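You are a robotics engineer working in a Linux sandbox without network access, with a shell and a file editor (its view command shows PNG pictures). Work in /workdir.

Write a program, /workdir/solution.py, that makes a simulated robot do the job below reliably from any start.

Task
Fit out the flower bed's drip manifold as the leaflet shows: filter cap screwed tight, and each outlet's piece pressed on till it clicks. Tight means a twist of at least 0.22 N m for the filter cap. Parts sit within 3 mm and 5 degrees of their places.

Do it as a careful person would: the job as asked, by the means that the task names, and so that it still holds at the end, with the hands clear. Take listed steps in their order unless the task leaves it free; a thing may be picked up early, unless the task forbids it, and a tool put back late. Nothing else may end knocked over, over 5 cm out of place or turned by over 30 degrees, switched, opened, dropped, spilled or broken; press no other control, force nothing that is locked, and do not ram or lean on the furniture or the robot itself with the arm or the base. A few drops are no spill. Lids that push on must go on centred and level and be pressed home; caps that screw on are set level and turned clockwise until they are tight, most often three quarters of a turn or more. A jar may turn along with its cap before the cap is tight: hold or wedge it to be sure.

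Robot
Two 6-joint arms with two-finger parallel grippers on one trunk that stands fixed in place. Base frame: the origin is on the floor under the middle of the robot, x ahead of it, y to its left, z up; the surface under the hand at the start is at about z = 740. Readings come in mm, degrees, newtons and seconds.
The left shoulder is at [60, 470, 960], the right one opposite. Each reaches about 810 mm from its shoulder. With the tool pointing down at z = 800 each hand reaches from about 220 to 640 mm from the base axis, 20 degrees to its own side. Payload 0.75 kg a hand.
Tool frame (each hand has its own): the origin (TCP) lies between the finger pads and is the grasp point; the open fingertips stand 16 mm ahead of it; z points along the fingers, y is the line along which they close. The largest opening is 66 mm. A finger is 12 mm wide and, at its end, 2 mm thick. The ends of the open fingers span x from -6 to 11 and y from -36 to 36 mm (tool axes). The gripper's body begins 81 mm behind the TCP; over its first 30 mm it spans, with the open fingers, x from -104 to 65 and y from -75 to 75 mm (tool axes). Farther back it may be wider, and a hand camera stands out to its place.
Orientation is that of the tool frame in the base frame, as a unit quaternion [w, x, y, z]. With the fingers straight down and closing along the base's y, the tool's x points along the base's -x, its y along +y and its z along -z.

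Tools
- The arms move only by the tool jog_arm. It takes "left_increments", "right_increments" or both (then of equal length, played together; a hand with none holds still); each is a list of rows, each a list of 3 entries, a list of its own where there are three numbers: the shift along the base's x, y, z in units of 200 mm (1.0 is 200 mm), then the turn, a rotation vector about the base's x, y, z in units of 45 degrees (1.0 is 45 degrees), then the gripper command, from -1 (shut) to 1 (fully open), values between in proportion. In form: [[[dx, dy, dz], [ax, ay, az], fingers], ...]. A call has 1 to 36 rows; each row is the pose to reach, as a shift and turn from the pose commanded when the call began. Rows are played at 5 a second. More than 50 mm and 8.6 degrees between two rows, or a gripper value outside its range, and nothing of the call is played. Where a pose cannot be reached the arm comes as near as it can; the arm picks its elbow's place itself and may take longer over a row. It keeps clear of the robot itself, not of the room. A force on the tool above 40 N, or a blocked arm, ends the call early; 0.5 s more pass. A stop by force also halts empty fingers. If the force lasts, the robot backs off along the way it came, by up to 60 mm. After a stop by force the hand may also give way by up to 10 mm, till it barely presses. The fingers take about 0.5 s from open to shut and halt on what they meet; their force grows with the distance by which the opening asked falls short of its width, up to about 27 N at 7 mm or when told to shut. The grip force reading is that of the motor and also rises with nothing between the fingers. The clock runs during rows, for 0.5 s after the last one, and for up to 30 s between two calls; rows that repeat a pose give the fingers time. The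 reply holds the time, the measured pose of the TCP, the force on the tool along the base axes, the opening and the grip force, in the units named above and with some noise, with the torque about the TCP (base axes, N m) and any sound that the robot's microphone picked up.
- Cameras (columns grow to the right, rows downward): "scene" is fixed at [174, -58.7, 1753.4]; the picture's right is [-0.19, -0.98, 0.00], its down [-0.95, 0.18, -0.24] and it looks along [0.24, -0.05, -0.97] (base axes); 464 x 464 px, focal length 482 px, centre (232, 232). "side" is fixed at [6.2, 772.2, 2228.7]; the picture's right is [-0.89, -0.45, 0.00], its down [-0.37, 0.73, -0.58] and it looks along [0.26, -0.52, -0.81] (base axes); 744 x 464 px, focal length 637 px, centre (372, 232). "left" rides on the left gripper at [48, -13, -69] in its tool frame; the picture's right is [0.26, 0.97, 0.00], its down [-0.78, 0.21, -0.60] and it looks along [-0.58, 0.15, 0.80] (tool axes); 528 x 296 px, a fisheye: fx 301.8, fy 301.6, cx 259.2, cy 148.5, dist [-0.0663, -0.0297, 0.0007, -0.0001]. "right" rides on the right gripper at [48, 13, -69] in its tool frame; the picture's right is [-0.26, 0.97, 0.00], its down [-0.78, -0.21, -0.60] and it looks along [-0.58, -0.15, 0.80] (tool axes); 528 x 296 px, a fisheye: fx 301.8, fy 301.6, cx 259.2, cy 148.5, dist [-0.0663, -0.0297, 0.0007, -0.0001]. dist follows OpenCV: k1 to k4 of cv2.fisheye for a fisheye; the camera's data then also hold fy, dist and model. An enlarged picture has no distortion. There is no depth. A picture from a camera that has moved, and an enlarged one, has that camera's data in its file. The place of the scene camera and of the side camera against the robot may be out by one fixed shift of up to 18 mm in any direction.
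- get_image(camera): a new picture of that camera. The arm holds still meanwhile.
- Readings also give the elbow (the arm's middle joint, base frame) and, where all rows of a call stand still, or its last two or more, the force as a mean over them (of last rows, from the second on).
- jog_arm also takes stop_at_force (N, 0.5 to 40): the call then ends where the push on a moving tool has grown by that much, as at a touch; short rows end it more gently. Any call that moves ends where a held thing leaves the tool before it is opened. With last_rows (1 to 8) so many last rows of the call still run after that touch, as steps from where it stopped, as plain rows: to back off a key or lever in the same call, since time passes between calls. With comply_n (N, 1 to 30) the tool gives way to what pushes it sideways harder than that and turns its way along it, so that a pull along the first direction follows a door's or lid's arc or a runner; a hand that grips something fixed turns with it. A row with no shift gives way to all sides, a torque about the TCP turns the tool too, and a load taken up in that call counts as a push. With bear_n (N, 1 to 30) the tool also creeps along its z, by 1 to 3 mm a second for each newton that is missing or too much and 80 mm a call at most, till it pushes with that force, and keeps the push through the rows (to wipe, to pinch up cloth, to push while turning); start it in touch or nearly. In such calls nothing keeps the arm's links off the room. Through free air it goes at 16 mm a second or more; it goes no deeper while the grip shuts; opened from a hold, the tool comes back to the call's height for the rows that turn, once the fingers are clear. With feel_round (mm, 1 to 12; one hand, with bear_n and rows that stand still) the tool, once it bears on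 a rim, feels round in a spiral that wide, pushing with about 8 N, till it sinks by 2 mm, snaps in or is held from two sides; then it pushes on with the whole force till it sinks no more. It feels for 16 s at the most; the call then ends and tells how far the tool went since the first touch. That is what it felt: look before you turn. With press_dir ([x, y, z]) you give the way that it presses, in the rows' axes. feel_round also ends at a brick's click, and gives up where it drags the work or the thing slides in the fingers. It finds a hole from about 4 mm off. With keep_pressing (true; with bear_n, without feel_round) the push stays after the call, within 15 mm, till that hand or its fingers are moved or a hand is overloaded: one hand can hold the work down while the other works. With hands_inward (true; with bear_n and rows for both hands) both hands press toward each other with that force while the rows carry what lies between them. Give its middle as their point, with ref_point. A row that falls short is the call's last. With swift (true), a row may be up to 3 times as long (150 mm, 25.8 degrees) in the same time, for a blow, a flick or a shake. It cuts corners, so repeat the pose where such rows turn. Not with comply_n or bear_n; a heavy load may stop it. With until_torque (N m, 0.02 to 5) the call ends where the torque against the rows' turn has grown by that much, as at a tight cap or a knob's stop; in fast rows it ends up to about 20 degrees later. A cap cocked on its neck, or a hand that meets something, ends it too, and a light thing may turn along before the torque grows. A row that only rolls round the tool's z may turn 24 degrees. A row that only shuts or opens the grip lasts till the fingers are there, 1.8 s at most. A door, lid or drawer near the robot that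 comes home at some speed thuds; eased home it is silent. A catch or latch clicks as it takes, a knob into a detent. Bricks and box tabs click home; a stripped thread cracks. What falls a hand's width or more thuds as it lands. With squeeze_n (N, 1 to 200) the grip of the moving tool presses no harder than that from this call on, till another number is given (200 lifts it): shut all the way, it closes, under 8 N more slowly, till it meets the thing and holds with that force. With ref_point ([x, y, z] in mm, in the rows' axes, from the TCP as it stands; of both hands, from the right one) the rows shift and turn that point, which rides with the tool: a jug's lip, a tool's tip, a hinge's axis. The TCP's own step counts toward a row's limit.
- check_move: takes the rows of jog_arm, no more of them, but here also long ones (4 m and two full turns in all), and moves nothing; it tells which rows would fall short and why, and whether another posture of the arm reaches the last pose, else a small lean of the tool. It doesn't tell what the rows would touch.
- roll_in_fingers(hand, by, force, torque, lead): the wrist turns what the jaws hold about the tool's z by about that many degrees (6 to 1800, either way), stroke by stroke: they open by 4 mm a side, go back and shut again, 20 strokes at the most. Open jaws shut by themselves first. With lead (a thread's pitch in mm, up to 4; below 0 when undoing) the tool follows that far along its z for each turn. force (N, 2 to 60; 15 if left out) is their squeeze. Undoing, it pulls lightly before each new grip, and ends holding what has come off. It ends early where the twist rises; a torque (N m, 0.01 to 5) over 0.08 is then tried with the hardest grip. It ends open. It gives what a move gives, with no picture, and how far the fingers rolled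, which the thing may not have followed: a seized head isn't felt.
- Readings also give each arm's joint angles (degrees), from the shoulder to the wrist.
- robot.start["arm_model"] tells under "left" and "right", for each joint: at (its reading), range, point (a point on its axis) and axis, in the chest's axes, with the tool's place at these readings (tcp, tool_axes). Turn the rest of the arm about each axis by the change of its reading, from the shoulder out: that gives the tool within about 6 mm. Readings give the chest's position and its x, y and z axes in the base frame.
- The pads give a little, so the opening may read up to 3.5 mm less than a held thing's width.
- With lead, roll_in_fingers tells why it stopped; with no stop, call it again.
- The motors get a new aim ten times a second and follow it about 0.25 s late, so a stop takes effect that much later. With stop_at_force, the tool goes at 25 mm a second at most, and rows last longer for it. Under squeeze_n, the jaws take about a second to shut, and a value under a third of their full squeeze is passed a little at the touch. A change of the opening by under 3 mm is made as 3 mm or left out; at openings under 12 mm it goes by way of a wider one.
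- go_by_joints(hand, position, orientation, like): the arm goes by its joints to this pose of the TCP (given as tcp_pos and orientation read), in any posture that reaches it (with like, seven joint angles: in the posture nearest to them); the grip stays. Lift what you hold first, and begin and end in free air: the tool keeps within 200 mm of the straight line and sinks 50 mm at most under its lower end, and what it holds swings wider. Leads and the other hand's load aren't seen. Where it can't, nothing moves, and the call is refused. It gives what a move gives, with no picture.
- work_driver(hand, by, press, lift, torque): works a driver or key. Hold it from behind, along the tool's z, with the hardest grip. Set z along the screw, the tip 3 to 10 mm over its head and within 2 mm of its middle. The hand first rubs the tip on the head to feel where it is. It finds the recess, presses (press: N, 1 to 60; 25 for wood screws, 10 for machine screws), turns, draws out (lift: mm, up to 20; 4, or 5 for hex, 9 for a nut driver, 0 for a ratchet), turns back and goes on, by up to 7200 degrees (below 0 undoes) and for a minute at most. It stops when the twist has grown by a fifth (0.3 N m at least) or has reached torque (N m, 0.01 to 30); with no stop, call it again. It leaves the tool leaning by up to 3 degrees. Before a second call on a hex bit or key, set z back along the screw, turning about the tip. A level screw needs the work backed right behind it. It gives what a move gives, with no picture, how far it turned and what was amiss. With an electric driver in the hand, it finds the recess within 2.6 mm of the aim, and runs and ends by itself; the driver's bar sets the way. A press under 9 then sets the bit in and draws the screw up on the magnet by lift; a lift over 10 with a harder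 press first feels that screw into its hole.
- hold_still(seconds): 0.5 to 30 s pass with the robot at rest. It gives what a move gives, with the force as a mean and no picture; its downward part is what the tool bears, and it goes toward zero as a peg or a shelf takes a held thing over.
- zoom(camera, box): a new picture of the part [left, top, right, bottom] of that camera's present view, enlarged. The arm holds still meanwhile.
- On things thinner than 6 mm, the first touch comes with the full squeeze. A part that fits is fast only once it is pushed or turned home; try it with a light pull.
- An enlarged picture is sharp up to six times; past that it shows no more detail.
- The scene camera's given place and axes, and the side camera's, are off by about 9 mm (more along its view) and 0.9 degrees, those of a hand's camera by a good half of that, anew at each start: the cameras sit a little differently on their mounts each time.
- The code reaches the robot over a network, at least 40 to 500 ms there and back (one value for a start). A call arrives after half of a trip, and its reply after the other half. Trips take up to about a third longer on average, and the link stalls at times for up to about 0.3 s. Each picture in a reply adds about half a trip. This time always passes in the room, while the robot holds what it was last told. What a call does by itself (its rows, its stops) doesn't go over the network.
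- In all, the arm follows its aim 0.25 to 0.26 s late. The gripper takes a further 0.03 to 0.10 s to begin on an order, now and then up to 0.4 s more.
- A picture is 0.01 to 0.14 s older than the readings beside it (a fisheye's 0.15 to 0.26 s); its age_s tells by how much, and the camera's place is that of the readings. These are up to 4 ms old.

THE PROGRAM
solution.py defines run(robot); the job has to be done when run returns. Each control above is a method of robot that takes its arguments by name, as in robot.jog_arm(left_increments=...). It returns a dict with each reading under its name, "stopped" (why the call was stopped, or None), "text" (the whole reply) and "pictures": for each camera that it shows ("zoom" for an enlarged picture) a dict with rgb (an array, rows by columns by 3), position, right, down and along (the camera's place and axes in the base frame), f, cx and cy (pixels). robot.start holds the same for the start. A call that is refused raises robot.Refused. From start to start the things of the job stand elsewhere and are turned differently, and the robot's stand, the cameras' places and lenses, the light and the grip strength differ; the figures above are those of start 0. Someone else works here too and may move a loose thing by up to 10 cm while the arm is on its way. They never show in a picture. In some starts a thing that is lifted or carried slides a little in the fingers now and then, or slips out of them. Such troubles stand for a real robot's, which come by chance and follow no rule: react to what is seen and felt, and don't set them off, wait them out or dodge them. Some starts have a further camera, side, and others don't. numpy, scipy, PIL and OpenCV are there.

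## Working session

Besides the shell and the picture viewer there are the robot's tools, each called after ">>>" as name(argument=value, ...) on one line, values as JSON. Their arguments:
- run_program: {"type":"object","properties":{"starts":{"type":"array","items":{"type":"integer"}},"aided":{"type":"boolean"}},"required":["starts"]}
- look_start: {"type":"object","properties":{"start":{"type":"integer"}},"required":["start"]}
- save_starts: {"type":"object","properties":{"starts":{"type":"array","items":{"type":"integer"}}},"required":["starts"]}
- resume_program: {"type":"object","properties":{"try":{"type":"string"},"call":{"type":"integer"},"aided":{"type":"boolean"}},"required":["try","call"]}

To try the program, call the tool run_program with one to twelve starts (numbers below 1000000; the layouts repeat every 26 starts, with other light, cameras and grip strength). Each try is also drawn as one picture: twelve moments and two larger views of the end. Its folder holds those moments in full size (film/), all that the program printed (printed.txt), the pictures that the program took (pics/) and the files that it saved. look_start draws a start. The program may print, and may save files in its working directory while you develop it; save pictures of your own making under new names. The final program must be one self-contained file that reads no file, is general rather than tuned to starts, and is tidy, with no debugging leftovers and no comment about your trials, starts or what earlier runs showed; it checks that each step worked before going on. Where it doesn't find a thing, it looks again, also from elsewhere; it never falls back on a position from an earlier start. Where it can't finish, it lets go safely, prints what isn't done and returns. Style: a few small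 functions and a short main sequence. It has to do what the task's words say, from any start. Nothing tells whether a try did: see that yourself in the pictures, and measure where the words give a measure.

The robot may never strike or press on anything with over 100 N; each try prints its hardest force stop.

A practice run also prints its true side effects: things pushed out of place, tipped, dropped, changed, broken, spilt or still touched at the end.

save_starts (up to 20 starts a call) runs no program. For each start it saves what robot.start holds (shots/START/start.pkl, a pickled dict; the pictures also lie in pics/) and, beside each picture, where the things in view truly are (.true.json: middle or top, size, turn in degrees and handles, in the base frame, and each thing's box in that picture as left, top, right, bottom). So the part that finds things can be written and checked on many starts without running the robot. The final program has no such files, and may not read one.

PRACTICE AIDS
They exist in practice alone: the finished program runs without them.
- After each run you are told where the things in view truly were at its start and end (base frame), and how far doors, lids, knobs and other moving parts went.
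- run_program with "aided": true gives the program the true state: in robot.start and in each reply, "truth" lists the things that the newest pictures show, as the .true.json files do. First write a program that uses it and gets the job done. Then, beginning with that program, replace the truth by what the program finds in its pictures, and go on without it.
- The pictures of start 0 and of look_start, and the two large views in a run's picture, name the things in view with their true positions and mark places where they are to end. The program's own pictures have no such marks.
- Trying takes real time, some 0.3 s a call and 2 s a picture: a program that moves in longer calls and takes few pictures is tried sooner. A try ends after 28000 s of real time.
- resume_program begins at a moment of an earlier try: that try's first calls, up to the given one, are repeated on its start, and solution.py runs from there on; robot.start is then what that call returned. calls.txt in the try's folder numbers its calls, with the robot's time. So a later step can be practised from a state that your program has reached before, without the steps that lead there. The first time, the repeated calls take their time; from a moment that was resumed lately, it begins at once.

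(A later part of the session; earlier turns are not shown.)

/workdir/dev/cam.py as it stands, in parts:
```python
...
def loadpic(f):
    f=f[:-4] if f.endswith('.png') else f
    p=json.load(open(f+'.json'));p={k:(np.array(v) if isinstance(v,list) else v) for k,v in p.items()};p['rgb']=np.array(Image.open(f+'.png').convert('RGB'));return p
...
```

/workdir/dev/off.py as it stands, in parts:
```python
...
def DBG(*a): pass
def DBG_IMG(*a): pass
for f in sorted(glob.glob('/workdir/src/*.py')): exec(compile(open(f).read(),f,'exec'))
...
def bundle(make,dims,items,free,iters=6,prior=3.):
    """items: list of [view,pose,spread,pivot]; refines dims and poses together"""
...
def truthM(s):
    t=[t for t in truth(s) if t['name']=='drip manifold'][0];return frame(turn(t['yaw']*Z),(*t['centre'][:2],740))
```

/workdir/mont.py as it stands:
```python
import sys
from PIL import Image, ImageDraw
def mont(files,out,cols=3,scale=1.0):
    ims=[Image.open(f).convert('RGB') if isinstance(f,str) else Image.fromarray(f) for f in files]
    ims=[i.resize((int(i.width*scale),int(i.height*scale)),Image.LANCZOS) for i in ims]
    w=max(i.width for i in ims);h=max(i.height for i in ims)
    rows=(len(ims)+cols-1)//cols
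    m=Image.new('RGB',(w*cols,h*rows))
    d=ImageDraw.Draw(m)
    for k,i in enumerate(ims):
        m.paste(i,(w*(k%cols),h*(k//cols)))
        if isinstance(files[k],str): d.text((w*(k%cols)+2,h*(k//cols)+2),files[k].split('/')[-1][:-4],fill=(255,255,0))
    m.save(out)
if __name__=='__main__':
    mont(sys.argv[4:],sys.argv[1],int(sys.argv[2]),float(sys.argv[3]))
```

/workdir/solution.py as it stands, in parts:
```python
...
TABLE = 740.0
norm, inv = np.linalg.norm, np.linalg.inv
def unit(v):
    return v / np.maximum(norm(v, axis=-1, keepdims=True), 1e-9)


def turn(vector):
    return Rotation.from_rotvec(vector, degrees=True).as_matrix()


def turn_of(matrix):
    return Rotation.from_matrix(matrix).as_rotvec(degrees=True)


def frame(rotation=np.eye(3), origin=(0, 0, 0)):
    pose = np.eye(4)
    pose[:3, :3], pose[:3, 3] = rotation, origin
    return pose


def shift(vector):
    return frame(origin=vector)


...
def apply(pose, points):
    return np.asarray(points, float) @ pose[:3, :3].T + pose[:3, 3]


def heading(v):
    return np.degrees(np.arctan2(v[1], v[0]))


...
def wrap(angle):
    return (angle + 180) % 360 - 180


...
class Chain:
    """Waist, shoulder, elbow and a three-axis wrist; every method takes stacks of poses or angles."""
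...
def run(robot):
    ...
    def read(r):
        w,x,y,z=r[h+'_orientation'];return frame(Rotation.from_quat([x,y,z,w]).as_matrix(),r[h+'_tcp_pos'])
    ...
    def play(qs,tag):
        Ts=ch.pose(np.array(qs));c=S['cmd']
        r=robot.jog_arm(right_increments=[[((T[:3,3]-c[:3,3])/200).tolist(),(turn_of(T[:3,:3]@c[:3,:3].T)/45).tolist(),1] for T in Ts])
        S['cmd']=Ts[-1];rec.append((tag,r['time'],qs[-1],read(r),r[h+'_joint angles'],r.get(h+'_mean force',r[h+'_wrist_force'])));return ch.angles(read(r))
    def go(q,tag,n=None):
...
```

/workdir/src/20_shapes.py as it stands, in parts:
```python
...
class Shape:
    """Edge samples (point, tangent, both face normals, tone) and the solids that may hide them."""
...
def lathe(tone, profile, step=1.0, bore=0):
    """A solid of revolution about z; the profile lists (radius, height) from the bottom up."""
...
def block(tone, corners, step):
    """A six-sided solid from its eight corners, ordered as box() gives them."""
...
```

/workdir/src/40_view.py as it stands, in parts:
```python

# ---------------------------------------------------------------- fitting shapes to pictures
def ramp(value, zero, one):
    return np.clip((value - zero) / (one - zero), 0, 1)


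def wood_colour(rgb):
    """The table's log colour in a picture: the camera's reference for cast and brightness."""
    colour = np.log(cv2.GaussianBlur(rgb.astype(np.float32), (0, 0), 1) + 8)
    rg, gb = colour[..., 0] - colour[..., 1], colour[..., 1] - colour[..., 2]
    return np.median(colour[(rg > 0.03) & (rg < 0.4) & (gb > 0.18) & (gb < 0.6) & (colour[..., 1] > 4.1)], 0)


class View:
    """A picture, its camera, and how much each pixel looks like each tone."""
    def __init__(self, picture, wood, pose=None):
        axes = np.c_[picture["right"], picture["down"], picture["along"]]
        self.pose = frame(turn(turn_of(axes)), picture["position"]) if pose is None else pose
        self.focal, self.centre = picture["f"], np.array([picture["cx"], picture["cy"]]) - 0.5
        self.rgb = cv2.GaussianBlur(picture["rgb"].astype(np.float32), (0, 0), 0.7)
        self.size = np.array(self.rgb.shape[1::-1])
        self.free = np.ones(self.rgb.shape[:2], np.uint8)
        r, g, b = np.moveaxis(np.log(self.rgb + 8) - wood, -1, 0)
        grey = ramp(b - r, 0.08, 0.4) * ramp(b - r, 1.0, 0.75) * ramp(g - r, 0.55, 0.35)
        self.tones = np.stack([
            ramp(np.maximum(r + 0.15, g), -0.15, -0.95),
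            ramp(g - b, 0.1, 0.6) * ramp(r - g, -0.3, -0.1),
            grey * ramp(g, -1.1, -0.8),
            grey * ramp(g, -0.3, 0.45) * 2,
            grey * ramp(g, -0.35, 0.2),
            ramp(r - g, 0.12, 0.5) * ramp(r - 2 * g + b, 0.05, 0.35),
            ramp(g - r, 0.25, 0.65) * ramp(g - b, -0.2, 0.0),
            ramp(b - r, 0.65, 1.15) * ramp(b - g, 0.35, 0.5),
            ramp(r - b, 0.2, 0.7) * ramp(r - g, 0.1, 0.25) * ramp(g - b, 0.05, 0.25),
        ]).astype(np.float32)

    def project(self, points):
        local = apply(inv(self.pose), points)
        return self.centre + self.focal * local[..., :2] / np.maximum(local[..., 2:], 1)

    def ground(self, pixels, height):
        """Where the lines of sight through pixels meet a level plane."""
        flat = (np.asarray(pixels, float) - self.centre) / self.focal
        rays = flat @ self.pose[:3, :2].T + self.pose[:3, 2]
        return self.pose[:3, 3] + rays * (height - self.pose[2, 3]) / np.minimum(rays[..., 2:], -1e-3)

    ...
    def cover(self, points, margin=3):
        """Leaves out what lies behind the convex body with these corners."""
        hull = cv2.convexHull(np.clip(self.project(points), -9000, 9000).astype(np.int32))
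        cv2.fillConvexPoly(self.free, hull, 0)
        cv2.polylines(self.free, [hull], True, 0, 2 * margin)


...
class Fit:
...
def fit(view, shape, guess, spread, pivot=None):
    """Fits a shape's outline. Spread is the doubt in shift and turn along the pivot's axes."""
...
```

```bash
cd /workdir
cat > src/30_things.py <<'E'


@dataclass(eq=False)
class Kind:
    """A sort of part; z runs from its open end to its top, and it is gripped at the height `waist`."""
    name: str
    tone: str
    shape: Shape
    radius: float
    length: float
    waist: float
    width: float
    squeeze: float = 200


def dripper(tone):
    body = lathe(tone, [(9, 0), (9, 10.5), (11, 12.2), (11, 21.2), (9.2, 23.4)], 0.5)
    return Kind(tone + " dripper", tone, body + lathe("dark", [(3, 23.4), (3, 28), (2, 30.4)], 0.5), 11, 30, 17, 22)


def screen_shape():
    ends = lathe("blue", [(10, 0), (11, 1), (11, 7)], 0.6) + lathe("blue", [(11, 55), (11, 61), (10, 62)], 0.6)
    return Shape(ends.edges, ends.solids + lathe("blue", [(10.8, 7), (10.8, 55)], 20).solids)


RED_DRIPPER, GREEN_DRIPPER = dripper("red"), dripper("green")
SPRAYER = Kind("sprayer", "blue", lathe("blue", [(8.7, 0), (8.7, 22), (3.8, 28)], 0.5)
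               + lathe("dark", [(3, 28), (3, 40)]) + lathe("blue", [(3, 40), (11, 45.4), (10.4, 47)], 0.5),
               11, 47, 17, 17.4)
BUBBLER = Kind("bubbler", "orange", lathe("orange", [(9, 0), (9, 10.4), (12.3, 16), (12.3, 30), (8.4, 34)], 0.5),
               12.3, 34, 22, 24.5)
STOPPER = Kind("stopper", "white", lathe("white", [(9, 0), (9, 16), (7.5, 18)], 0.5), 9, 18, 12, 18)
SCREEN = Kind("filter screen", "blue", screen_shape(), 11, 62, 53, 22)
RING = Kind("sealing ring", "red", lathe("red", [(24, 0), (24, 8)], bore=18), 24, 8, 8, 48, squeeze=6)
CAP = Kind("filter cap", "grey", lathe("grey", [(23.5, 0), (23.5, 42.2), (19.3, 45)]), 23.5, 45, 32, 47)
OUTLET_PIECES = (RED_DRIPPER, SPRAYER, GREEN_DRIPPER, BUBBLER, RED_DRIPPER, STOPPER)
KINDS = (SCREEN, RING, CAP, RED_DRIPPER, SPRAYER, GREEN_DRIPPER, BUBBLER, STOPPER)

# The manifold's frame lies under the middle of its slab, with x from the filter to outlet 6.
FILTER_X, SHOULDER_Z, NECK_Z, BOSS_Z, BARB = -108, 60, 82, 60, 9
OUTLET_X = -50 + 36 * np.arange(6)
SLAB = box((-164.5, 164.5), (-54.5, 54.5), (0.5, 21.5))
OUTLET = lathe("dark", [(8.9, 46), (8.9, 60)], 2) + lathe("brass", [(3.45, 60), (3.45, 66.9), (2.35, 69)], 0.7)
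MANIFOLD = sum((OUTLET.at(shift(x * X)) for x in OUTLET_X),
               block("grey", SLAB, 4) + block("label", box((-70, 150), (-55, -31), (22, 22.1)), 3)
               + lathe("dark", [(12.7, 0), (12.7, 233), (10.7, 236)], 3).at(frame(turn(90 * Y), (-84, 0, 40.2)))
               + lathe("dark", [(23.9, 22), (23.9, 60), (17, 60), (17, 80.5), (15.5, 82)], 1.5).at(shift(FILTER_X * X)))

# The leaflet's frame lies at the middle of its lower edge, with x pointing away from the robot.
LEAFLET_FACE = frame(turn(-65 * Y))
LEAFLET_SHEET = apply(LEAFLET_FACE, box((0, 292), (-210, 210), (-2, 0)))
E
cat > src/55_clear.py <<'E'


# ---------------------------------------------------------------- keeping clear of things
FINGER_TIP = np.array([(x, y, z) for i, j in product((0, 1), repeat=2) for x, y, z in (
    ((-0.4, 9.5)[i], (0, 2.1)[j], 16), ((-12, 15.9)[i], (3.3, 16.2)[j], -16))])
FINGER_ROOT = np.vstack([box((-25, 21), (4, 25), [-34]), box((-31, 31), (5, 27), (-48, -58))])


def grid(xs, ys, zs, step):
    return box(*(np.linspace(a, b, int((b - a) / step) + 2) for a, b in (xs, ys, zs)))


def both_fingers(points, opening):
    return [(points + Y * opening / 2) * (1, side, 1) for side in (1, -1)]


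FINGER_POINTS = np.vstack([
    box(np.linspace(np.interp(z, (-45, -16, 16), (-32, -14, -0.4)), np.interp(z, (-52, -38, 16), (31, 22, 9.5)), 4),
        (np.interp(z, (-34, 16), (5, 0)), np.interp(z, (-40, 16), (27, 2.1))), [z])
    for z in (16, 9, 1, -8, -18, -29, -41, -53)])
HAND_POINTS = np.vstack([
    grid((-22, 26), (-75, 75), (-105, -76), 26), grid((-108, -40), (-22, 22), (-122, -83), 24),
    grid((42, 66), (-24, 24), (-88, -66), 25), grid((-30, 32), (-32, 32), (-230, -110), 45)])


@dataclass
class Obstacle:
    """A box (three half sizes) or a cylinder (radius and half length) around a pose."""
    pose: np.ndarray
    half: tuple

    def distance(self, points):
        local = abs(apply(inv(self.pose), points))
        if len(self.half) == 2:
            local = np.stack([np.hypot(local[..., 0], local[..., 1]), local[..., 2]], -1)
        beyond = local - self.half
        return norm(np.maximum(beyond, 0), axis=-1) + np.minimum(beyond.max(-1), 0)


def room(poses, points, obstacles, table=True):
    """For each pose, the least distance of the points that ride with it from the obstacles."""
    placed = np.einsum("nij,pj->npi", poses[:, :3, :3], points) + poses[:, None, :3, 3]
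    least = placed[..., 2].min(1) - TABLE if table else np.full(len(poses), 999.0)
    reach = norm(points, axis=1).max() + 60
    for obstacle in obstacles:
        near = obstacle.distance(poses[:, :3, 3]) < reach
        least[near] = np.minimum(least[near], obstacle.distance(placed[near]).min(1))
    return least


def hand_room(poses, opening, obstacles):
    """The hand's clearance; its body wants 5 mm more than the fingers, which may go down to the table."""
    fingers = np.vstack(both_fingers(FINGER_POINTS, opening))
    return np.minimum(room(poses, HAND_POINTS, obstacles) - 5, room(poses, fingers, obstacles, table=False))
E
cat > src/60_arm.py <<'E'


# ---------------------------------------------------------------- moving an arm
OPEN = 66.0
FRICTION = np.array([0.2, 1.0, 0.35, 0.35, 0.25, 0.3])
WIDE_BOX = [70, 0, 458, 170]


class Setback(Exception):
    """A step did not work as meant; it may be tried again."""


class Arm:
    """One arm. Its joints stick, so each order leads its goal by a learned bias and friction band."""

    def __init__(self, robot, side):
        self.robot, self.side, self.lens = robot, side, robot.start["pictures"][side]
        self.chain = Chain(robot.start["arm_model"][side], robot.start["chest position"])
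        self.offsets, self.tool = np.zeros(6), frame()
        self.bias, self.band, self.opening = np.zeros(6), FRICTION.copy(), OPEN
        self.note(robot.start)
        self.order, self.wood = self.reading, wood_colour(self.lens["rgb"])
        self.mount = inv(self.reading) @ View(self.lens, self.wood).pose
        self.rest = np.array([-50.0, -25, 122, 0, 83, 0])

    def note(self, reply):
        self.reply, self.width = reply, reply[self.side + "_width"]
        quaternion = np.roll(reply[self.side + "_orientation"], -1)
        self.reading = frame(Rotation.from_quat(quaternion).as_matrix(), reply[self.side + "_tcp_pos"])
        self.joints = self.chain.angles(self.reading)
        if np.isnan(self.joints).any():
            self.joints = np.delete(reply[self.side + "_joint angles"], 2)
        DBG_NOTE(self, reply)

    def pose(self, joints=None):
        """Where the tool truly is at these (or the present) joint readings."""
        return self.chain.pose((self.joints if joints is None else joints) + self.offsets) @ self.tool

    def angles(self, pose):
        return self.chain.angles(pose @ inv(self.tool)) - self.offsets

    def leeway(self, joints):
        """Degrees left to the joint limits, a straight elbow or a straight wrist; below 0 if none."""
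        low = np.maximum(self.chain.limits[0], [-100, -55, 24, -180, 6, -180])
        return np.nan_to_num(np.minimum(joints - low, self.chain.limits[1] - joints), nan=-99).min(-1)

    def play(self, orders, **options):
        """Sends joint orders as tool rows of allowed size. Returns the text of the replies."""
        poses = [self.order]
        for goal in self.chain.pose(np.array(orders)):
            start = poses[-1]
            way, twist = goal[:3, 3] - start[:3, 3], turn_of(goal[:3, :3] @ start[:3, :3].T)
            count = int(max(norm(way) / 48, norm(twist) / 8.3)) + 1
            poses += [frame(turn(twist * k) @ start[:3, :3], start[:3, 3] + way * k)
                      for k in np.arange(1, count + 1) / count]
        text = ""
        for first in range(1, len(poses), 36):
            batch = poses[first:first + 36]
            rows = [[((p[:3, 3] - self.order[:3, 3]) / 200).tolist(),
                     (turn_of(p[:3, :3] @ self.order[:3, :3].T) / 45).tolist(),
                     float(2 * self.opening / OPEN - 1)] for p in batch]
            reply = self.robot.jog_arm(**{self.side + "_increments": rows}, **options)
            self.order = batch[-1]
            self.note(reply)
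            text += reply["text"]
            if reply["stopped"]:
                raise Setback("the %s arm stopped: %s" % (self.side, reply["stopped"]))
        return text

    def follow(self, path):
        """Moves along joint goals and learns from how far the last one was missed."""
        steps = np.diff(np.vstack([self.joints, path]), axis=0)
        pull = np.clip(steps * len(path) / (0.2 * FRICTION), -1, 1)
        orders = path + self.bias + pull * self.band
        self.play([*orders, orders[-1]])
        miss = np.clip(path[-1] - self.joints, -1.5, 1.5)
        self.bias = np.clip(self.bias + 0.5 * miss, -2.5, 2.5)
        self.band = np.clip(self.band + 0.25 * miss * pull[-1], 0.3 * FRICTION, 2 * FRICTION)
        DBG_FOLLOW(self, path, pull, miss)

    def line(self, start, goal, step):
        way, twist = goal[:3, 3] - start[:3, 3], turn_of(goal[:3, :3] @ start[:3, :3].T)
        count = int(max(norm(way), 4 * norm(twist)) / step) + 1
        return self.angles(np.array([frame(turn(twist * k) @ start[:3, :3], start[:3, 3] + way * k)
                                     for k in np.arange(1, count + 1) / count]))

    def glide(self, goal, step=12):
        """Moves the tool straight to a pose."""
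        path = self.line(self.pose(), goal, step)
        if self.leeway(path).min() < -4:
            raise Setback("the %s arm cannot reach" % self.side)
        self.follow(path)

    def settle(self, goal, within=0.7, point=np.zeros(3)):
        """Glides to a pose and corrects until the given point of the tool is there."""
        for _ in range(8):
            self.glide(goal, 6)
            if norm((apply(self.pose(), point) - apply(goal, point)) * (1, 1, 0.6)) < within:
                break

    def grip(self, opening, **options):
        self.opening = min(opening, OPEN)
        self.play([self.joints + self.bias] * 5, **options)

    def regain(self):
        """Makes the commanded pose known again by ordering the pose that the arm is in."""
        target = self.reading
        self.note(self.robot.go_by_joints(
            hand=self.side, position=target[:3, 3].tolist(), like=self.reply[self.side + "_joint angles"],
            orientation=np.roll(Rotation.from_matrix(target[:3, :3]).as_quat(), 1).tolist()))
        self.order, self.bias = target, np.zeros(6)

    def look(self, at=None, size=30, fingers=True):
        """A wide picture from the hand's camera, or a close one of what lies within `size` of a point."""
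        camera, window = self.pose() @ self.mount, WIDE_BOX
        if at is not None:
            x, y, z = apply(inv(camera), at)
            flat = (np.array([[x, y]]) + [[-size], [size]]) / max(z, 30)
            angle = np.arctan(norm(flat, axis=1, keepdims=True))
            angle *= np.polyval([*self.lens["dist"][::-1], 1], angle ** 2)
            low, high = unit(flat) * angle * self.lens["f"] + (self.lens["cx"], self.lens["cy"])
            limit = np.array(self.lens["rgb"].shape[1::-1])
            low = np.clip(low, 0, limit - 20)
            window = [int(v) for v in (*low, *np.clip(high, low + 20, limit))]
        view = View(self.robot.zoom(camera=self.side, box=window)["pictures"]["zoom"], self.wood, camera)
        for finger in both_fingers(FINGER_TIP, self.width) + both_fingers(
                np.vstack([FINGER_TIP[1::2], FINGER_ROOT]), self.width) if fingers else []:
            view.cover(apply(self.pose(), finger))
        return view

    def find_camera(self):
        """Finds where the camera truly sits on the hand, from the outline of the open fingers."""
        left, right = (block("dark", tip, 0.5) for tip in both_fingers(FINGER_TIP, self.width))
        tips = Shape(np.vstack([left.edges, right.edges]))
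        tips.edges = tips.edges[tips.edges[:, 2] > -15.5]
        view, best = self.look(apply(self.pose(), 8 * Z), 70, fingers=False), Fit(self.pose())
        for depth in (0, -7, 7):
            guess = shift(view.pose[:3, 2] * depth) @ self.pose()
            best = max(best, fit(view, tips, guess, (3.5, 3.5, 6, 0.3, 0.3, 0.3), view.pose), key=lambda f: f.count)
        DBG("mount", self.side, best.share, (inv(best.pose) @ view.pose)[:3, 3])
        if best.share > 0.6:
            self.mount = inv(best.pose) @ view.pose
        return best.share > 0.6

    def route(self, goal, obstacles, load):
        """The lowest joint path to a pose that rises, crosses clear of everything and comes down."""
        start, options = self.pose(), []
        points = np.vstack([HAND_POINTS, *both_fingers(FINGER_POINTS, self.width), *load])
        for detour, height in product((0, 1), (0, 800, 840, 880, 930, 990)):
            ends = []
            for pose in (start, goal):
                rise = max(height - pose[2, 3], 0)
                inward = unit((self.chain.shoulder - pose[:3, 3]) * (1, 1, 0))
                ends.append(shift(rise * (Z + 0.3 * inward)) @ pose)
            up, down = self.line(start, ends[0], 25), self.line(goal, ends[1], 25)[::-1]
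            stops = [up[-1], *[np.r_[q[0], -15, 108, 0, 87, 0] for q in (up[-1], down[0])] * detour, down[0]]
            if np.isnan(np.vstack([up, down, self.angles(goal)])).any() or self.leeway(np.vstack([up, down])).min() < -3:
                continue
            across = [np.linspace(a, b, int(norm((b - a) * (1.6, 1.3, 1, 0.8, 1, 0.8)) / 6) + 2)[1:-1]
                      for a, b in zip(stops, stops[1:])]
            path = np.vstack([self.joints, up, *across, down, self.angles(goal)])
            poses = self.pose(path)
            clear = room(poses, points, obstacles)
            need = np.minimum(*(clear[i] - 4 + 0.2 * norm(poses[:, :3, 3] - poses[i, :3, 3], axis=1) for i in (0, -1)))
            spare = (clear - np.minimum(need, 25)).min()
            path = path[1:][norm(np.diff(path, axis=0), axis=1) > 1e-6]
            if spare >= 0:
                return path
            options.append((spare, clear.min() > min(clear[0], clear[-1], 8) - 2, path))
        options = [option for option in options if option[1]]
        if not options:
            raise Setback("no clear way for the %s arm" % self.side)
        return max(options, key=lambda option: option[0])[2]

    def travel(self, goal, obstacles, load=()):
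        path = self.route(goal, obstacles, load)
        if len(path):
            self.follow(path)
E
cat > src/70_bench.py <<'E'


# ---------------------------------------------------------------- finding the things
@dataclass(eq=False)
class Part:
    kind: Kind
    pose: np.ndarray

    @property
    def middle(self):
        return apply(self.pose, Z * self.kind.length / 2)

    def obstacle(self):
        return Obstacle(self.pose @ shift(Z * self.kind.length / 2), (self.kind.radius, self.kind.length / 2))


def resting(kind, place, tilt, yaw=0, floor=TABLE):
    """The pose of a part that stands (tilt 0 or 180) or lies (90) with its middle over a place."""
    height = (kind.radius + kind.width / 2) / 2 if tilt == 90 else kind.length / 2
    slope = np.degrees((kind.radius - kind.width / 2) / kind.length) * (tilt == 90)
    rotation = turn(yaw * Z) @ turn((tilt - slope) * Y)
    return frame(rotation, (place[0], place[1], floor + height)) @ shift(-Z * kind.length / 2)


def best_match(view, patches, yaws):
    """The pose on the table at which flat patches (map, plane, x range, y range) match their maps best."""
    best, cell, count = (-np.inf, None), 3.0, 400
    lens = np.array([[view.focal, 0, view.centre[0]], [0, view.focal, view.centre[1]], [0, 0, 1]])
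    for yaw in yaws:
        corner = frame(turn(yaw * Z), (520, 0, TABLE)) @ shift(-(X + Y) * cell * count / 2)
        score = 0
        for image, height, xs, ys in patches:
            plane = inv(view.pose) @ corner @ shift((np.mean(xs), np.mean(ys), height))
            flat = cv2.warpPerspective(image, lens @ plane[:3, [0, 1, 3]] * (cell, cell, 1), (count, count),
                                       flags=cv2.INTER_LINEAR | cv2.WARP_INVERSE_MAP, borderValue=0.3)
            score = score + cv2.blur(flat, (int(np.ptp(xs) / cell) | 1, int(np.ptp(ys) / cell) | 1)) / len(patches)
        row, column = np.unravel_index(score.argmax(), score.shape)
        best = max(best, (score.max(), corner @ shift((column * cell, row * cell, 0))), key=lambda b: b[0])
    return best


def tone_map(view, tone):
    return view.tones[TONES.index(tone)]


def find_manifold(view):
    dark = tone_map(view, "dark")
    pale = tone_map(view, "grey") * (1 - dark)
    patches = [(dark, 45, (-80, 145), (-9, 9)), (dark, 60, (-126, -90), (-18, 18)),
               (pale, 22, (-70, 160), (34, 52)), (pale, 22, (-70, 160), (-52, -34)),
               (tone_map(view, "label") / 2, 22, (-68, 148), (-52, -34)), (tone_map(view, "brass"), 45, (-160, -138), (-6, 6)),
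               *[(view.timber, 10, (-150, 150), (side * 64, side * 76)) for side in (-1, 1)],
               *[(view.timber / 2, 10, (side * 174, side * 186), (-50, 50)) for side in (-1, 1)]]
    score, pose = best_match(view, patches, range(0, 360, 4))
    return fit(view, MANIFOLD, pose, (6, 5, 8, 0.3, 0.3, 1.5))


def find_leaflet(view):
    paper = tone_map(view, "white")
    patches = [(paper, 6, (2, 10), ys) for ys in ((-208, -190), (-190, 0), (0, 190), (190, 208))]
    patches += [(view.timber, 0, (-12, -3), ys) for ys in ((-210, 0), (0, 210))]
    patches += [(view.timber, 6, (2, 10), (side * 214, side * 232)) for side in (-1, 1)]
    patches += [(paper, 100, (20, 70), (-190, 190))]
    score, pose = best_match(view, patches, range(-50, 51, 2))
    return fit(view, block("white", LEAFLET_SHEET, 5), pose, (5, 6, 5, 0.3, 0.7, 1.5))


def blobs(view, tone, height, least, most):
    """Middles (on a level plane) of the free patches of a tone with an area (mm2) in this range."""
    mask = (tone_map(view, tone) > 0.5) & (view.free > 0)
    _, _, stats, middles = cv2.connectedComponentsWithStats(mask.astype(np.uint8))
    places = view.ground(middles[1:], height)
    areas = stats[1:, 4] * (apply(inv(view.pose), places)[:, 2] / view.focal) ** 2
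    return [place for place, area in zip(places, areas) if least < area < most]


def recognise(view, kinds, near, floor=TABLE):
    """The part, of these like-coloured kinds, whose outline best explains the colour near a place."""
    pixels = np.argwhere((tone_map(view, kinds[0].tone) > 0.5) & (view.free > 0))[:, ::-1]
    pixels = pixels[norm(view.ground(pixels, near[2]) - near, axis=1) < max(max(k.length, 2 * k.radius) for k in kinds)]
    if len(pixels) < 20:
        return None
    centres = [view.project(near), np.percentile(pixels, (2, 98), axis=0).mean(0)]
    centres = centres[:1 + (norm(np.subtract(*view.ground(centres, near[2]))) > 3)]
    found = []
    for kind, centre in product(kinds, centres):
        lies = [(90, yaw) for yaw in range(0, 180 if kind is SCREEN else 360, 30)] * (kind is not RING)
        for tilt, yaw in [(0, 0)] + [(180, 0)] * (kind not in (RING, SCREEN)) + lies:
            middle = view.ground(centre, Part(kind, resting(kind, near, tilt, 0, floor)).middle[2])
            result = fit(view, kind.shape, resting(kind, middle, tilt, yaw, floor),
                         (2.5, 2.5, 1, 0, 0, 10 * (tilt == 90)), shift(middle))
            found.append((result.share, Part(kind, result.pose)))
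    found.sort(key=lambda f: -f[0])
    DBG("recognise", near, [(round(s, 2), p.kind.name, p.pose[:3, 2].round(1)) for s, p in found[:1]])
    return found[0][1] if found[0][0] > 0.55 else None


class Bench:
    """What is known of the things on the table, and the fixed cameras that watch them."""

    def __init__(self, robot):
        self.robot, self.arms = robot, [Arm(robot, "left"), Arm(robot, "right")]
        fixed = {name: p for name, p in robot.start["pictures"].items() if name in ("scene", "side")}
        self.woods = {name: wood_colour(picture["rgb"]) for name, picture in fixed.items()}
        self.cameras = {name: View(fixed[name], self.woods[name]) for name in sorted(fixed)}
        self.manifold = self.leaflet = None
        self.loose, self.fitted = [], []

    def obstacles(self, but=None):
        m = self.manifold
        fixed = [] if m is None else [
            Obstacle(m @ shift(11 * Z), (165, 55, 11)), Obstacle(m @ shift((-8, 0, 39)), (160, 13, 15)),
            Obstacle(m @ shift((FILTER_X, 0, 41)), (24, 19)), Obstacle(m @ shift((FILTER_X, 0, 71)), (17, 11)),
            *[Obstacle(m @ shift((x, 0, 60)), (7, 9)) for x in OUTLET_X],
            Obstacle(self.leaflet @ LEAFLET_FACE @ shift((146, 0, -40)), (156, 218, 46))]
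        return fixed + [part.obstacle() for part in self.loose if part is not but] + [
            Part(part.kind, m @ part.pose).obstacle() for part in self.fitted]

    def park(self, *arms):
        for arm in arms or self.arms:
            if abs(arm.joints - arm.rest).max() > 6:
                arm.travel(arm.pose(arm.rest), self.obstacles())

    def look(self, camera, at=None, size=50):
        """A picture from a fixed camera: all of it, or enlarged to what lies within `size` of a point."""
        whole = self.cameras[camera]
        if at is None:
            return View(self.robot.get_image(camera=camera)["pictures"][camera], self.woods[camera], whole.pose)
        half = size * whole.focal / apply(inv(whole.pose), at)[2]
        middle = np.clip(whole.project(at), half, whole.size - half)
        window = [int(v) for v in (*np.maximum(middle - half, 0), *np.minimum(middle + half, whole.size))]
        return View(self.robot.zoom(camera=camera, box=window)["pictures"]["zoom"], self.woods[camera], whole.pose)

    def find_furniture(self):
        """Finds the manifold and the leaflet, with the next camera where one fails."""
        manifold = leaflet = Fit(None)
        for camera in 2 * list(self.cameras):
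            view = self.look(camera)
            if manifold.share < 0.5:
                rough = find_manifold(view).pose
                manifold = fit(self.look(camera, rough[:3, 3] + 30 * Z, 190), MANIFOLD, rough, (3, 3, 8, 0.5, 0.5, 1))
            if leaflet.share < 0.35:
                leaflet = find_leaflet(view)
            DBG("furniture", camera, manifold.share, manifold.pose[:3, 3], heading(manifold.pose[:3, 0]), leaflet.share, leaflet.pose[:3, 3], heading(leaflet.pose[:3, 0]))
            if manifold.share >= 0.5 and leaflet.share >= 0.35:
                self.manifold, self.leaflet = (
                    frame(turn(heading(f.pose[:3, 0]) * Z), (*f.pose[:2, 3], TABLE)) for f in (manifold, leaflet))
                return
        raise Setback("the manifold or its leaflet is not to be seen")

    def viewpoints(self, arm, count):
        """Safe poses, as unlike as may be, from which the hand's camera faces the manifold."""
        poses = []
        for far, x, aside, tilt in product((130, 230), (0, -80, 80), (0, -35, 35, -70, 70), (0, -25, 25)):
            target = apply(self.manifold, (x, 0, 50))
            rotation = turn((heading(target - arm.chain.shoulder) + aside) * Z) @ turn((180 - tilt) * Y)
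            poses.append(frame(rotation, target + rotation @ (0.42, 0, -0.9) * far))
        poses = np.array(poses)
        poses = poses[(arm.leeway(arm.angles(poses)) > 8) & (poses[:, 2, 3] > TABLE + 125)
                      & (hand_room(poses, OPEN, self.obstacles()) > 45)]
        joints, chosen = arm.angles(poses) * (2, 2, 1, 0.7, 0.7, 0.4), [0]
        while len(chosen) < min(count, len(poses)):
            chosen.append(norm(joints[:, None] - joints[chosen], axis=2).min(1).argmax())
        return poses[chosen]

    def adjust(self, sightings, rough):
        """Solves for the joint offsets, the tool errors and the manifold's pose that explain the sightings."""
        doubt = np.r_[np.tile([0.5, 0.4, 0.6, 2, 1.5, 4, 1, 0.7, 1, 0.4, 0.4, 0.4], 2), 20, 20, 1]

        def misses(values):
            x = values * doubt
            self.manifold = rough @ frame(turn(x[26] * Z), (x[24], x[25], 0))
            for arm, own in zip(self.arms, (x[:12], x[12:24])):
                arm.offsets, arm.tool = own[:6], frame(turn(own[9:]), own[6:9])
            errors = [inv(self.manifold) @ arm.pose(joints) @ seen for arm, joints, seen in sightings]
            errors = np.array([np.r_[e[:3, 3] / 0.7, turn_of(e[:3, :3]) / 0.2] for e in errors]).ravel()
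            return np.r_[errors / (1 + (errors / 3) ** 2) ** 0.25, values]

        return misses(least_squares(misses, np.zeros(27)).x)

    def calibrate(self):
        """Learns each arm's true geometry, and the fixed cameras' true poses, by looking at the manifold."""
        sightings, rough = [], self.manifold
        for arm in self.arms:
            seen, mounted = 0, False
            for pose in self.viewpoints(arm, 10):
                arm.travel(pose, self.obstacles())
                mounted = mounted or arm.find_camera()
                view, pivot = arm.look(), shift(arm.pose()[:3, 3])
                result = fit(view, MANIFOLD, self.manifold, (6, 6, 4, 1.5, 1.5, 1.5) if seen else (14, 14, 8, 3, 3, 4), pivot)
                result = fit(view, MANIFOLD, result.pose, (3, 3, 3, 1, 1, 1), pivot)
                DBG("sighting", arm.side, result.share, result.count, arm.joints)
                if mounted and result.share > 0.55 and result.count > 150:
                    sightings.append((arm, arm.joints, inv(arm.pose()) @ result.pose))
                    misses = self.adjust(sightings, rough)
                    seen += 1
                if seen == 6:
                    break
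            self.park(arm)
            if seen < 3:
                raise Setback("the %s hand's camera does not make out the manifold" % arm.side)
        DBG("calibrated", self.manifold[:3, 3], heading(self.manifold[:3, 0]), [a.offsets for a in self.arms], [a.tool[:3, 3] for a in self.arms], misses[:-27].reshape(-1, 6).std(0))
        DBG_SAVE("sightings", [(a.side, q, s) for a, q, s in sightings])
        for camera, whole in self.cameras.items():
            result = fit(self.look(camera, self.manifold[:3, 3] + 30 * Z, 210), MANIFOLD, self.manifold,
                         (8, 8, 12, 0.6, 0.6, 0.6), whole.pose)
            DBG("camera", camera, result.share)
            if result.share > 0.5:
                whole.pose = self.manifold @ inv(result.pose) @ whole.pose

    def survey(self, camera, kinds=KINDS):
        """Finds the loose parts of these kinds with a fixed camera; the arms must be parked."""
        view, found = self.look(camera), []
        view.cover(apply(self.leaflet, LEAFLET_SHEET), 2)
        for tone in dict.fromkeys(kind.tone for kind in sorted(kinds, key=lambda k: k.tone in ("grey", "white"))):
            alike = [kind for kind in KINDS if kind.tone == tone]
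            if tone in ("grey", "white"):
                view.cover(apply(self.manifold, SLAB), 2)
            least, most = {"grey": (700, 4500), "white": (100, 750)}.get(tone, (50, 1800))
            for place in blobs(view, tone, TABLE + 20, least, most):
                known = any(p.kind.tone == tone and norm(view.ground(view.project(p.middle), place[2]) - place) < p.kind.length / 2 + 8 for p in found)
                if 170 < place[0] < 860 and abs(place[1]) < 760 and not known:
                    found += filter(None, [recognise(self.look(camera, place, 60), alike, place)])
        return found
E
python3 - <<'E'
s=open('src/40_view.py').read()
s=s.replace("        self.tones = np.stack([","        self.timber = (ramp(np.hypot(r - g, g - b), 0.25, 0.12) * ramp(g, -1.0, -0.7)).astype(np.float32)\n        self.tones = np.stack([")
open('src/40_view.py','w').write(s)
E
cat > dev/dbg.py <<'E'


import pickle, time, os
np.set_printoptions(precision=2, suppress=True, linewidth=250, legacy='1.25')
_LOG = open('log.txt', 'w'); _REC = open('rec.pkl', 'wb'); _S = {'t': 0, 'call': 0, 'fit': None}
def _f(x):
    return '%.2f' % x if isinstance(x, (float, np.floating)) else str(x).replace('array', '')
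def DBG(*a):
    print('#%d %.0fs' % (_S['call'], _S['t']), *map(_f, a), file=_LOG, flush=True)
def DBG_SAVE(name, x):
    pickle.dump((name, _S['call'], x), _REC); _REC.flush()
def DBG_FIT(view, shape, guess, res, terms, support, ch):
    res.dbg = (view, terms[3], support, ch, guess)
def DBG_IMG(name, *results):
    results = [r for r in results if hasattr(r, 'dbg')]
    if not results: return
    view = results[0].dbg[0]; im = np.clip(view.rgb * 1.2, 0, 255).astype(np.uint8)
    for r in results:
        for q, s in zip(np.round(r.dbg[1]).astype(int), r.dbg[2]): im[q[1], q[0]] = (0, 255, 255) if s > .4 else (255, 0, 255)
    cv2.imwrite('d%04d_%s.jpg' % (_S['call'], name.replace(' ', '_')), im[..., ::-1], [cv2.IMWRITE_JPEG_QUALITY, 92, cv2.IMWRITE_JPEG_SAMPLING_FACTOR, cv2.IMWRITE_JPEG_SAMPLING_FACTOR_444])
    DBG_SAVE('img', (name, view.pose, [(r.dbg[4], r.pose, r.share) for r in results], np.packbits(view.free)))
def DBG_NOTE(arm, r):
    _S['t'] = r['time']; h = arm.side
    DBG_SAVE('note', (h, r['time'], getattr(arm, 'order', None), arm.reading, r.get(h + '_mean force', r[h + '_wrist_force']), r[h + '_moment'], arm.width, r['stopped']))
    extra = [l for l in r['text'].split('\n') if not l.startswith(('time', 'left_', 'right_', 'chest', 'left joints allow', 'right joints allow'))]
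    if extra: DBG('TEXT', h, extra)
def DBG_FOLLOW(arm, path, pull, miss):
    DBG('   mv', arm.side[0], len(path), arm.pose(path[-1])[:3, 3].round(1), 'err', (arm.pose()[:3, 3] - arm.pose(path[-1])[:3, 3]).round(1), 'miss', miss, 'pull', pull[-1].round(1), 'bias', arm.bias, 'band', arm.band)
class _Counted:
    def __init__(s, robot): s._r = robot; s.start = robot.start; s.Refused = robot.Refused
    def __getattr__(s, k):
        def call(**kw):
            _S['call'] += 1
            r = getattr(s._r, k)(**kw)
            if r.get('truth'): _S['truth'] = r['truth']; DBG_SAVE('truth', r['truth'])
            return r
        return call
def TRUTH(name):
    return [(t['centre'], t['tilt'], t['yaw']) for t in _S.get('truth', []) if t['name'] in name]
_run = run
def run(robot):
    t = time.time()
    try: _run(_Counted(robot))
    finally: DBG('real', time.time() - t, 'cpu', time.process_time())
E
cat > build.py <<'E'
import sys,glob,re
arg=sys.argv[1] if len(sys.argv)>1 else ''
s=''.join(open(f).read() for f in sorted(glob.glob('/workdir/src/*.py')))
if arg=='final':
    s=''.join(l for l in s.splitlines(True) if not l.strip().startswith('DBG'))
else:
    if arg: s+='\n\n'+open(arg).read()
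    s+=open('/workdir/dev/dbg.py').read()
compile(s,'solution.py','exec')
open('/workdir/solution.py','w').write(s)
E
sed -i 's/^def DBG_IMG(\*a): pass/def DBG_IMG(*a): pass\nDBG_NOTE=DBG_FOLLOW=DBG_SAVE=DBG_IMG/' dev/off.py
cat > /tmp/q.py <<'E'
exec(open('/workdir/dev/off.py').read())
ims=[];items=[]
for s in range(26):
    p=loadpic(f'shots/{s}/pics/000_scene');v=View(p,wood_colour(p['rgb']));t=time.time()
    m=find_manifold(v);l=find_leaflet(v);M=truthM(s)
    print(s,round(m.share,2),(m.pose-M)[:3,3].round(),round(wrap(heading(m.pose[:3,0])-heading(M[:3,0])),1),'L',round(l.share,2),l.pose[:3,3].round(),turn_of(l.pose[:3,:3]).round(1),round(time.time()-t,1))
    if l.share>.4: items.append([v,l.pose,(5,5,.5,.1,.1,1),l.pose])
bundle(lambda d:block('white',apply(frame(turn(-d['a']*Y)),box((0,d['h']),(-d['w'],d['w']),(-2,0))),5),dict(a=65,h=292,w=210),items,['a','h','w'])
E
python3 /tmp/q.py
```

```text
0 0.36 [-8. 12. 10.] 0.3 L 0.89 [ 696. -102.  746.] [ 0.  -0.  -1.8] 1.1
1 0.52 [13. -4. -7.] -0.7 L 0.7 [709. 166. 735.] [ 0.1  2.1 -9. ] 1.2
2 0.39 [-19.  13.  -1.] 0.7 L 0.71 [687. 200. 733.] [-0.   0.5 13.6] 1.2
3 0.34 [-14.  -8.  12.] 0.4 L 0.73 [706. 107. 740.] [-0.   0.  -4.5] 1.1
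4 0.44 [13. 12. -4.] 0.6 L 0.72 [734.  61. 738.] [-0.1  0.4  0.6] 1.2
5 0.31 [-5. -0. -3.] -0.3 L 0.73 [692.  20. 733.] [ 0.  -0.   7.7] 1.1
6 0.31 [-3. -1.  1.] 178.9 L 0.75 [723. 135. 732.] [-0.1 -0.4  5. ] 1.1
7 0.55 [-10. -11.   2.] -0.3 L 0.69 [696.  42. 737.] [-0.   0.2  1.2] 1.0
8 0.55 [-1. -4. 25.] -0.1 L 0.74 [ 697. -146.  752.] [-0.   0.2  0.9] 1.1
9 0.56 [-21.  -1.  16.] -0.7 L 0.72 [627.  83. 741.] [-0.1  0.2  3.2] 1.1
10 0.54 [-25.   4.  10.] -0.6 L 0.6 [661. 226. 743.] [ 0.1  1.8 -2.5] 1.2
11 0.3 [-14. -35.  -8.] 0.5 L 0.53 [683.  85. 735.] [ -0.3  -0.1 -11.7] 1.2
12 0.51 [20. 11. -3.] 0.6 L 0.74 [ 770. -129.  738.] [-0.  -0.7  2.3] 1.2
13 0.54 [ -9. -16.   6.] -0.3 L 0.63 [687.  68. 738.] [ 0.1  0.5 12.3] 1.2
14 0.58 [-13. -17.  -8.] 1.2 L 0.67 [ 625. -122.  738.] [-0.1  2.8  0.1] 1.2
15 0.51 [ -7.   7. -13.] 0.5 L 0.57 [ 716. -116.  734.] [-0.1 -0.7  0.5] 1.2
16 0.38 [ -5. -24.  -5.] 0.8 L 0.76 [635.  33. 736.] [-0.  -0.  -0.4] 1.2
17 0.58 [-18.  -5.  11.] -0.1 L 0.78 [ 639. -173.  747.] [0.1 2.9 0.1] 1.2
18 0.33 [ 9. -3. -4.] 0.5 L 0.7 [742.  -6. 738.] [-0.   0.3  2.4] 1.2
19 0.41 [ -6.   4. -18.] 0.6 L 0.67 [729.  85. 740.] [  0.1   1.1 -10.8] 1.2
20 0.5 [-9. 16.  2.] -0.1 L 0.6 [679. -98. 735.] [ 0.1 -0.6  7.5] 1.2
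21 0.41 [ -4.  18. -13.] -0.6 L 0.73 [681.   6. 730.] [ -0.   -0.3 -12.4] 1.2
22 0.56 [-33. -17.   1.] 0.9 L 0.53 [650.   7. 738.] [-0.1  1.2 -8.2] 1.2
23 0.55 [-3. -7. -7.] 0.4 L 0.69 [691. 103. 732.] [0.  0.6 0.8] 1.1
24 0.61 [ 7. -5.  4.] -0.1 L 0.91 [711.  19. 740.] [0.  0.2 2.4] 1.2
25 0.52 [ -5. -14.  14.] -0.7 L 0.67 [720. -12. 742.] [-0.   0.2 -3.1] 1.1
{'a': 61.88, 'h': 281.79, 'w': 211.24} [0.94 0.73 0.8  0.78 0.78 0.76 0.79 0.74 0.75 0.76 0.67 0.53 0.79 0.64 0.7  0.62 0.79 0.81 0.77 0.74 0.69 0.78 0.59 0.79 0.95 0.72]
```

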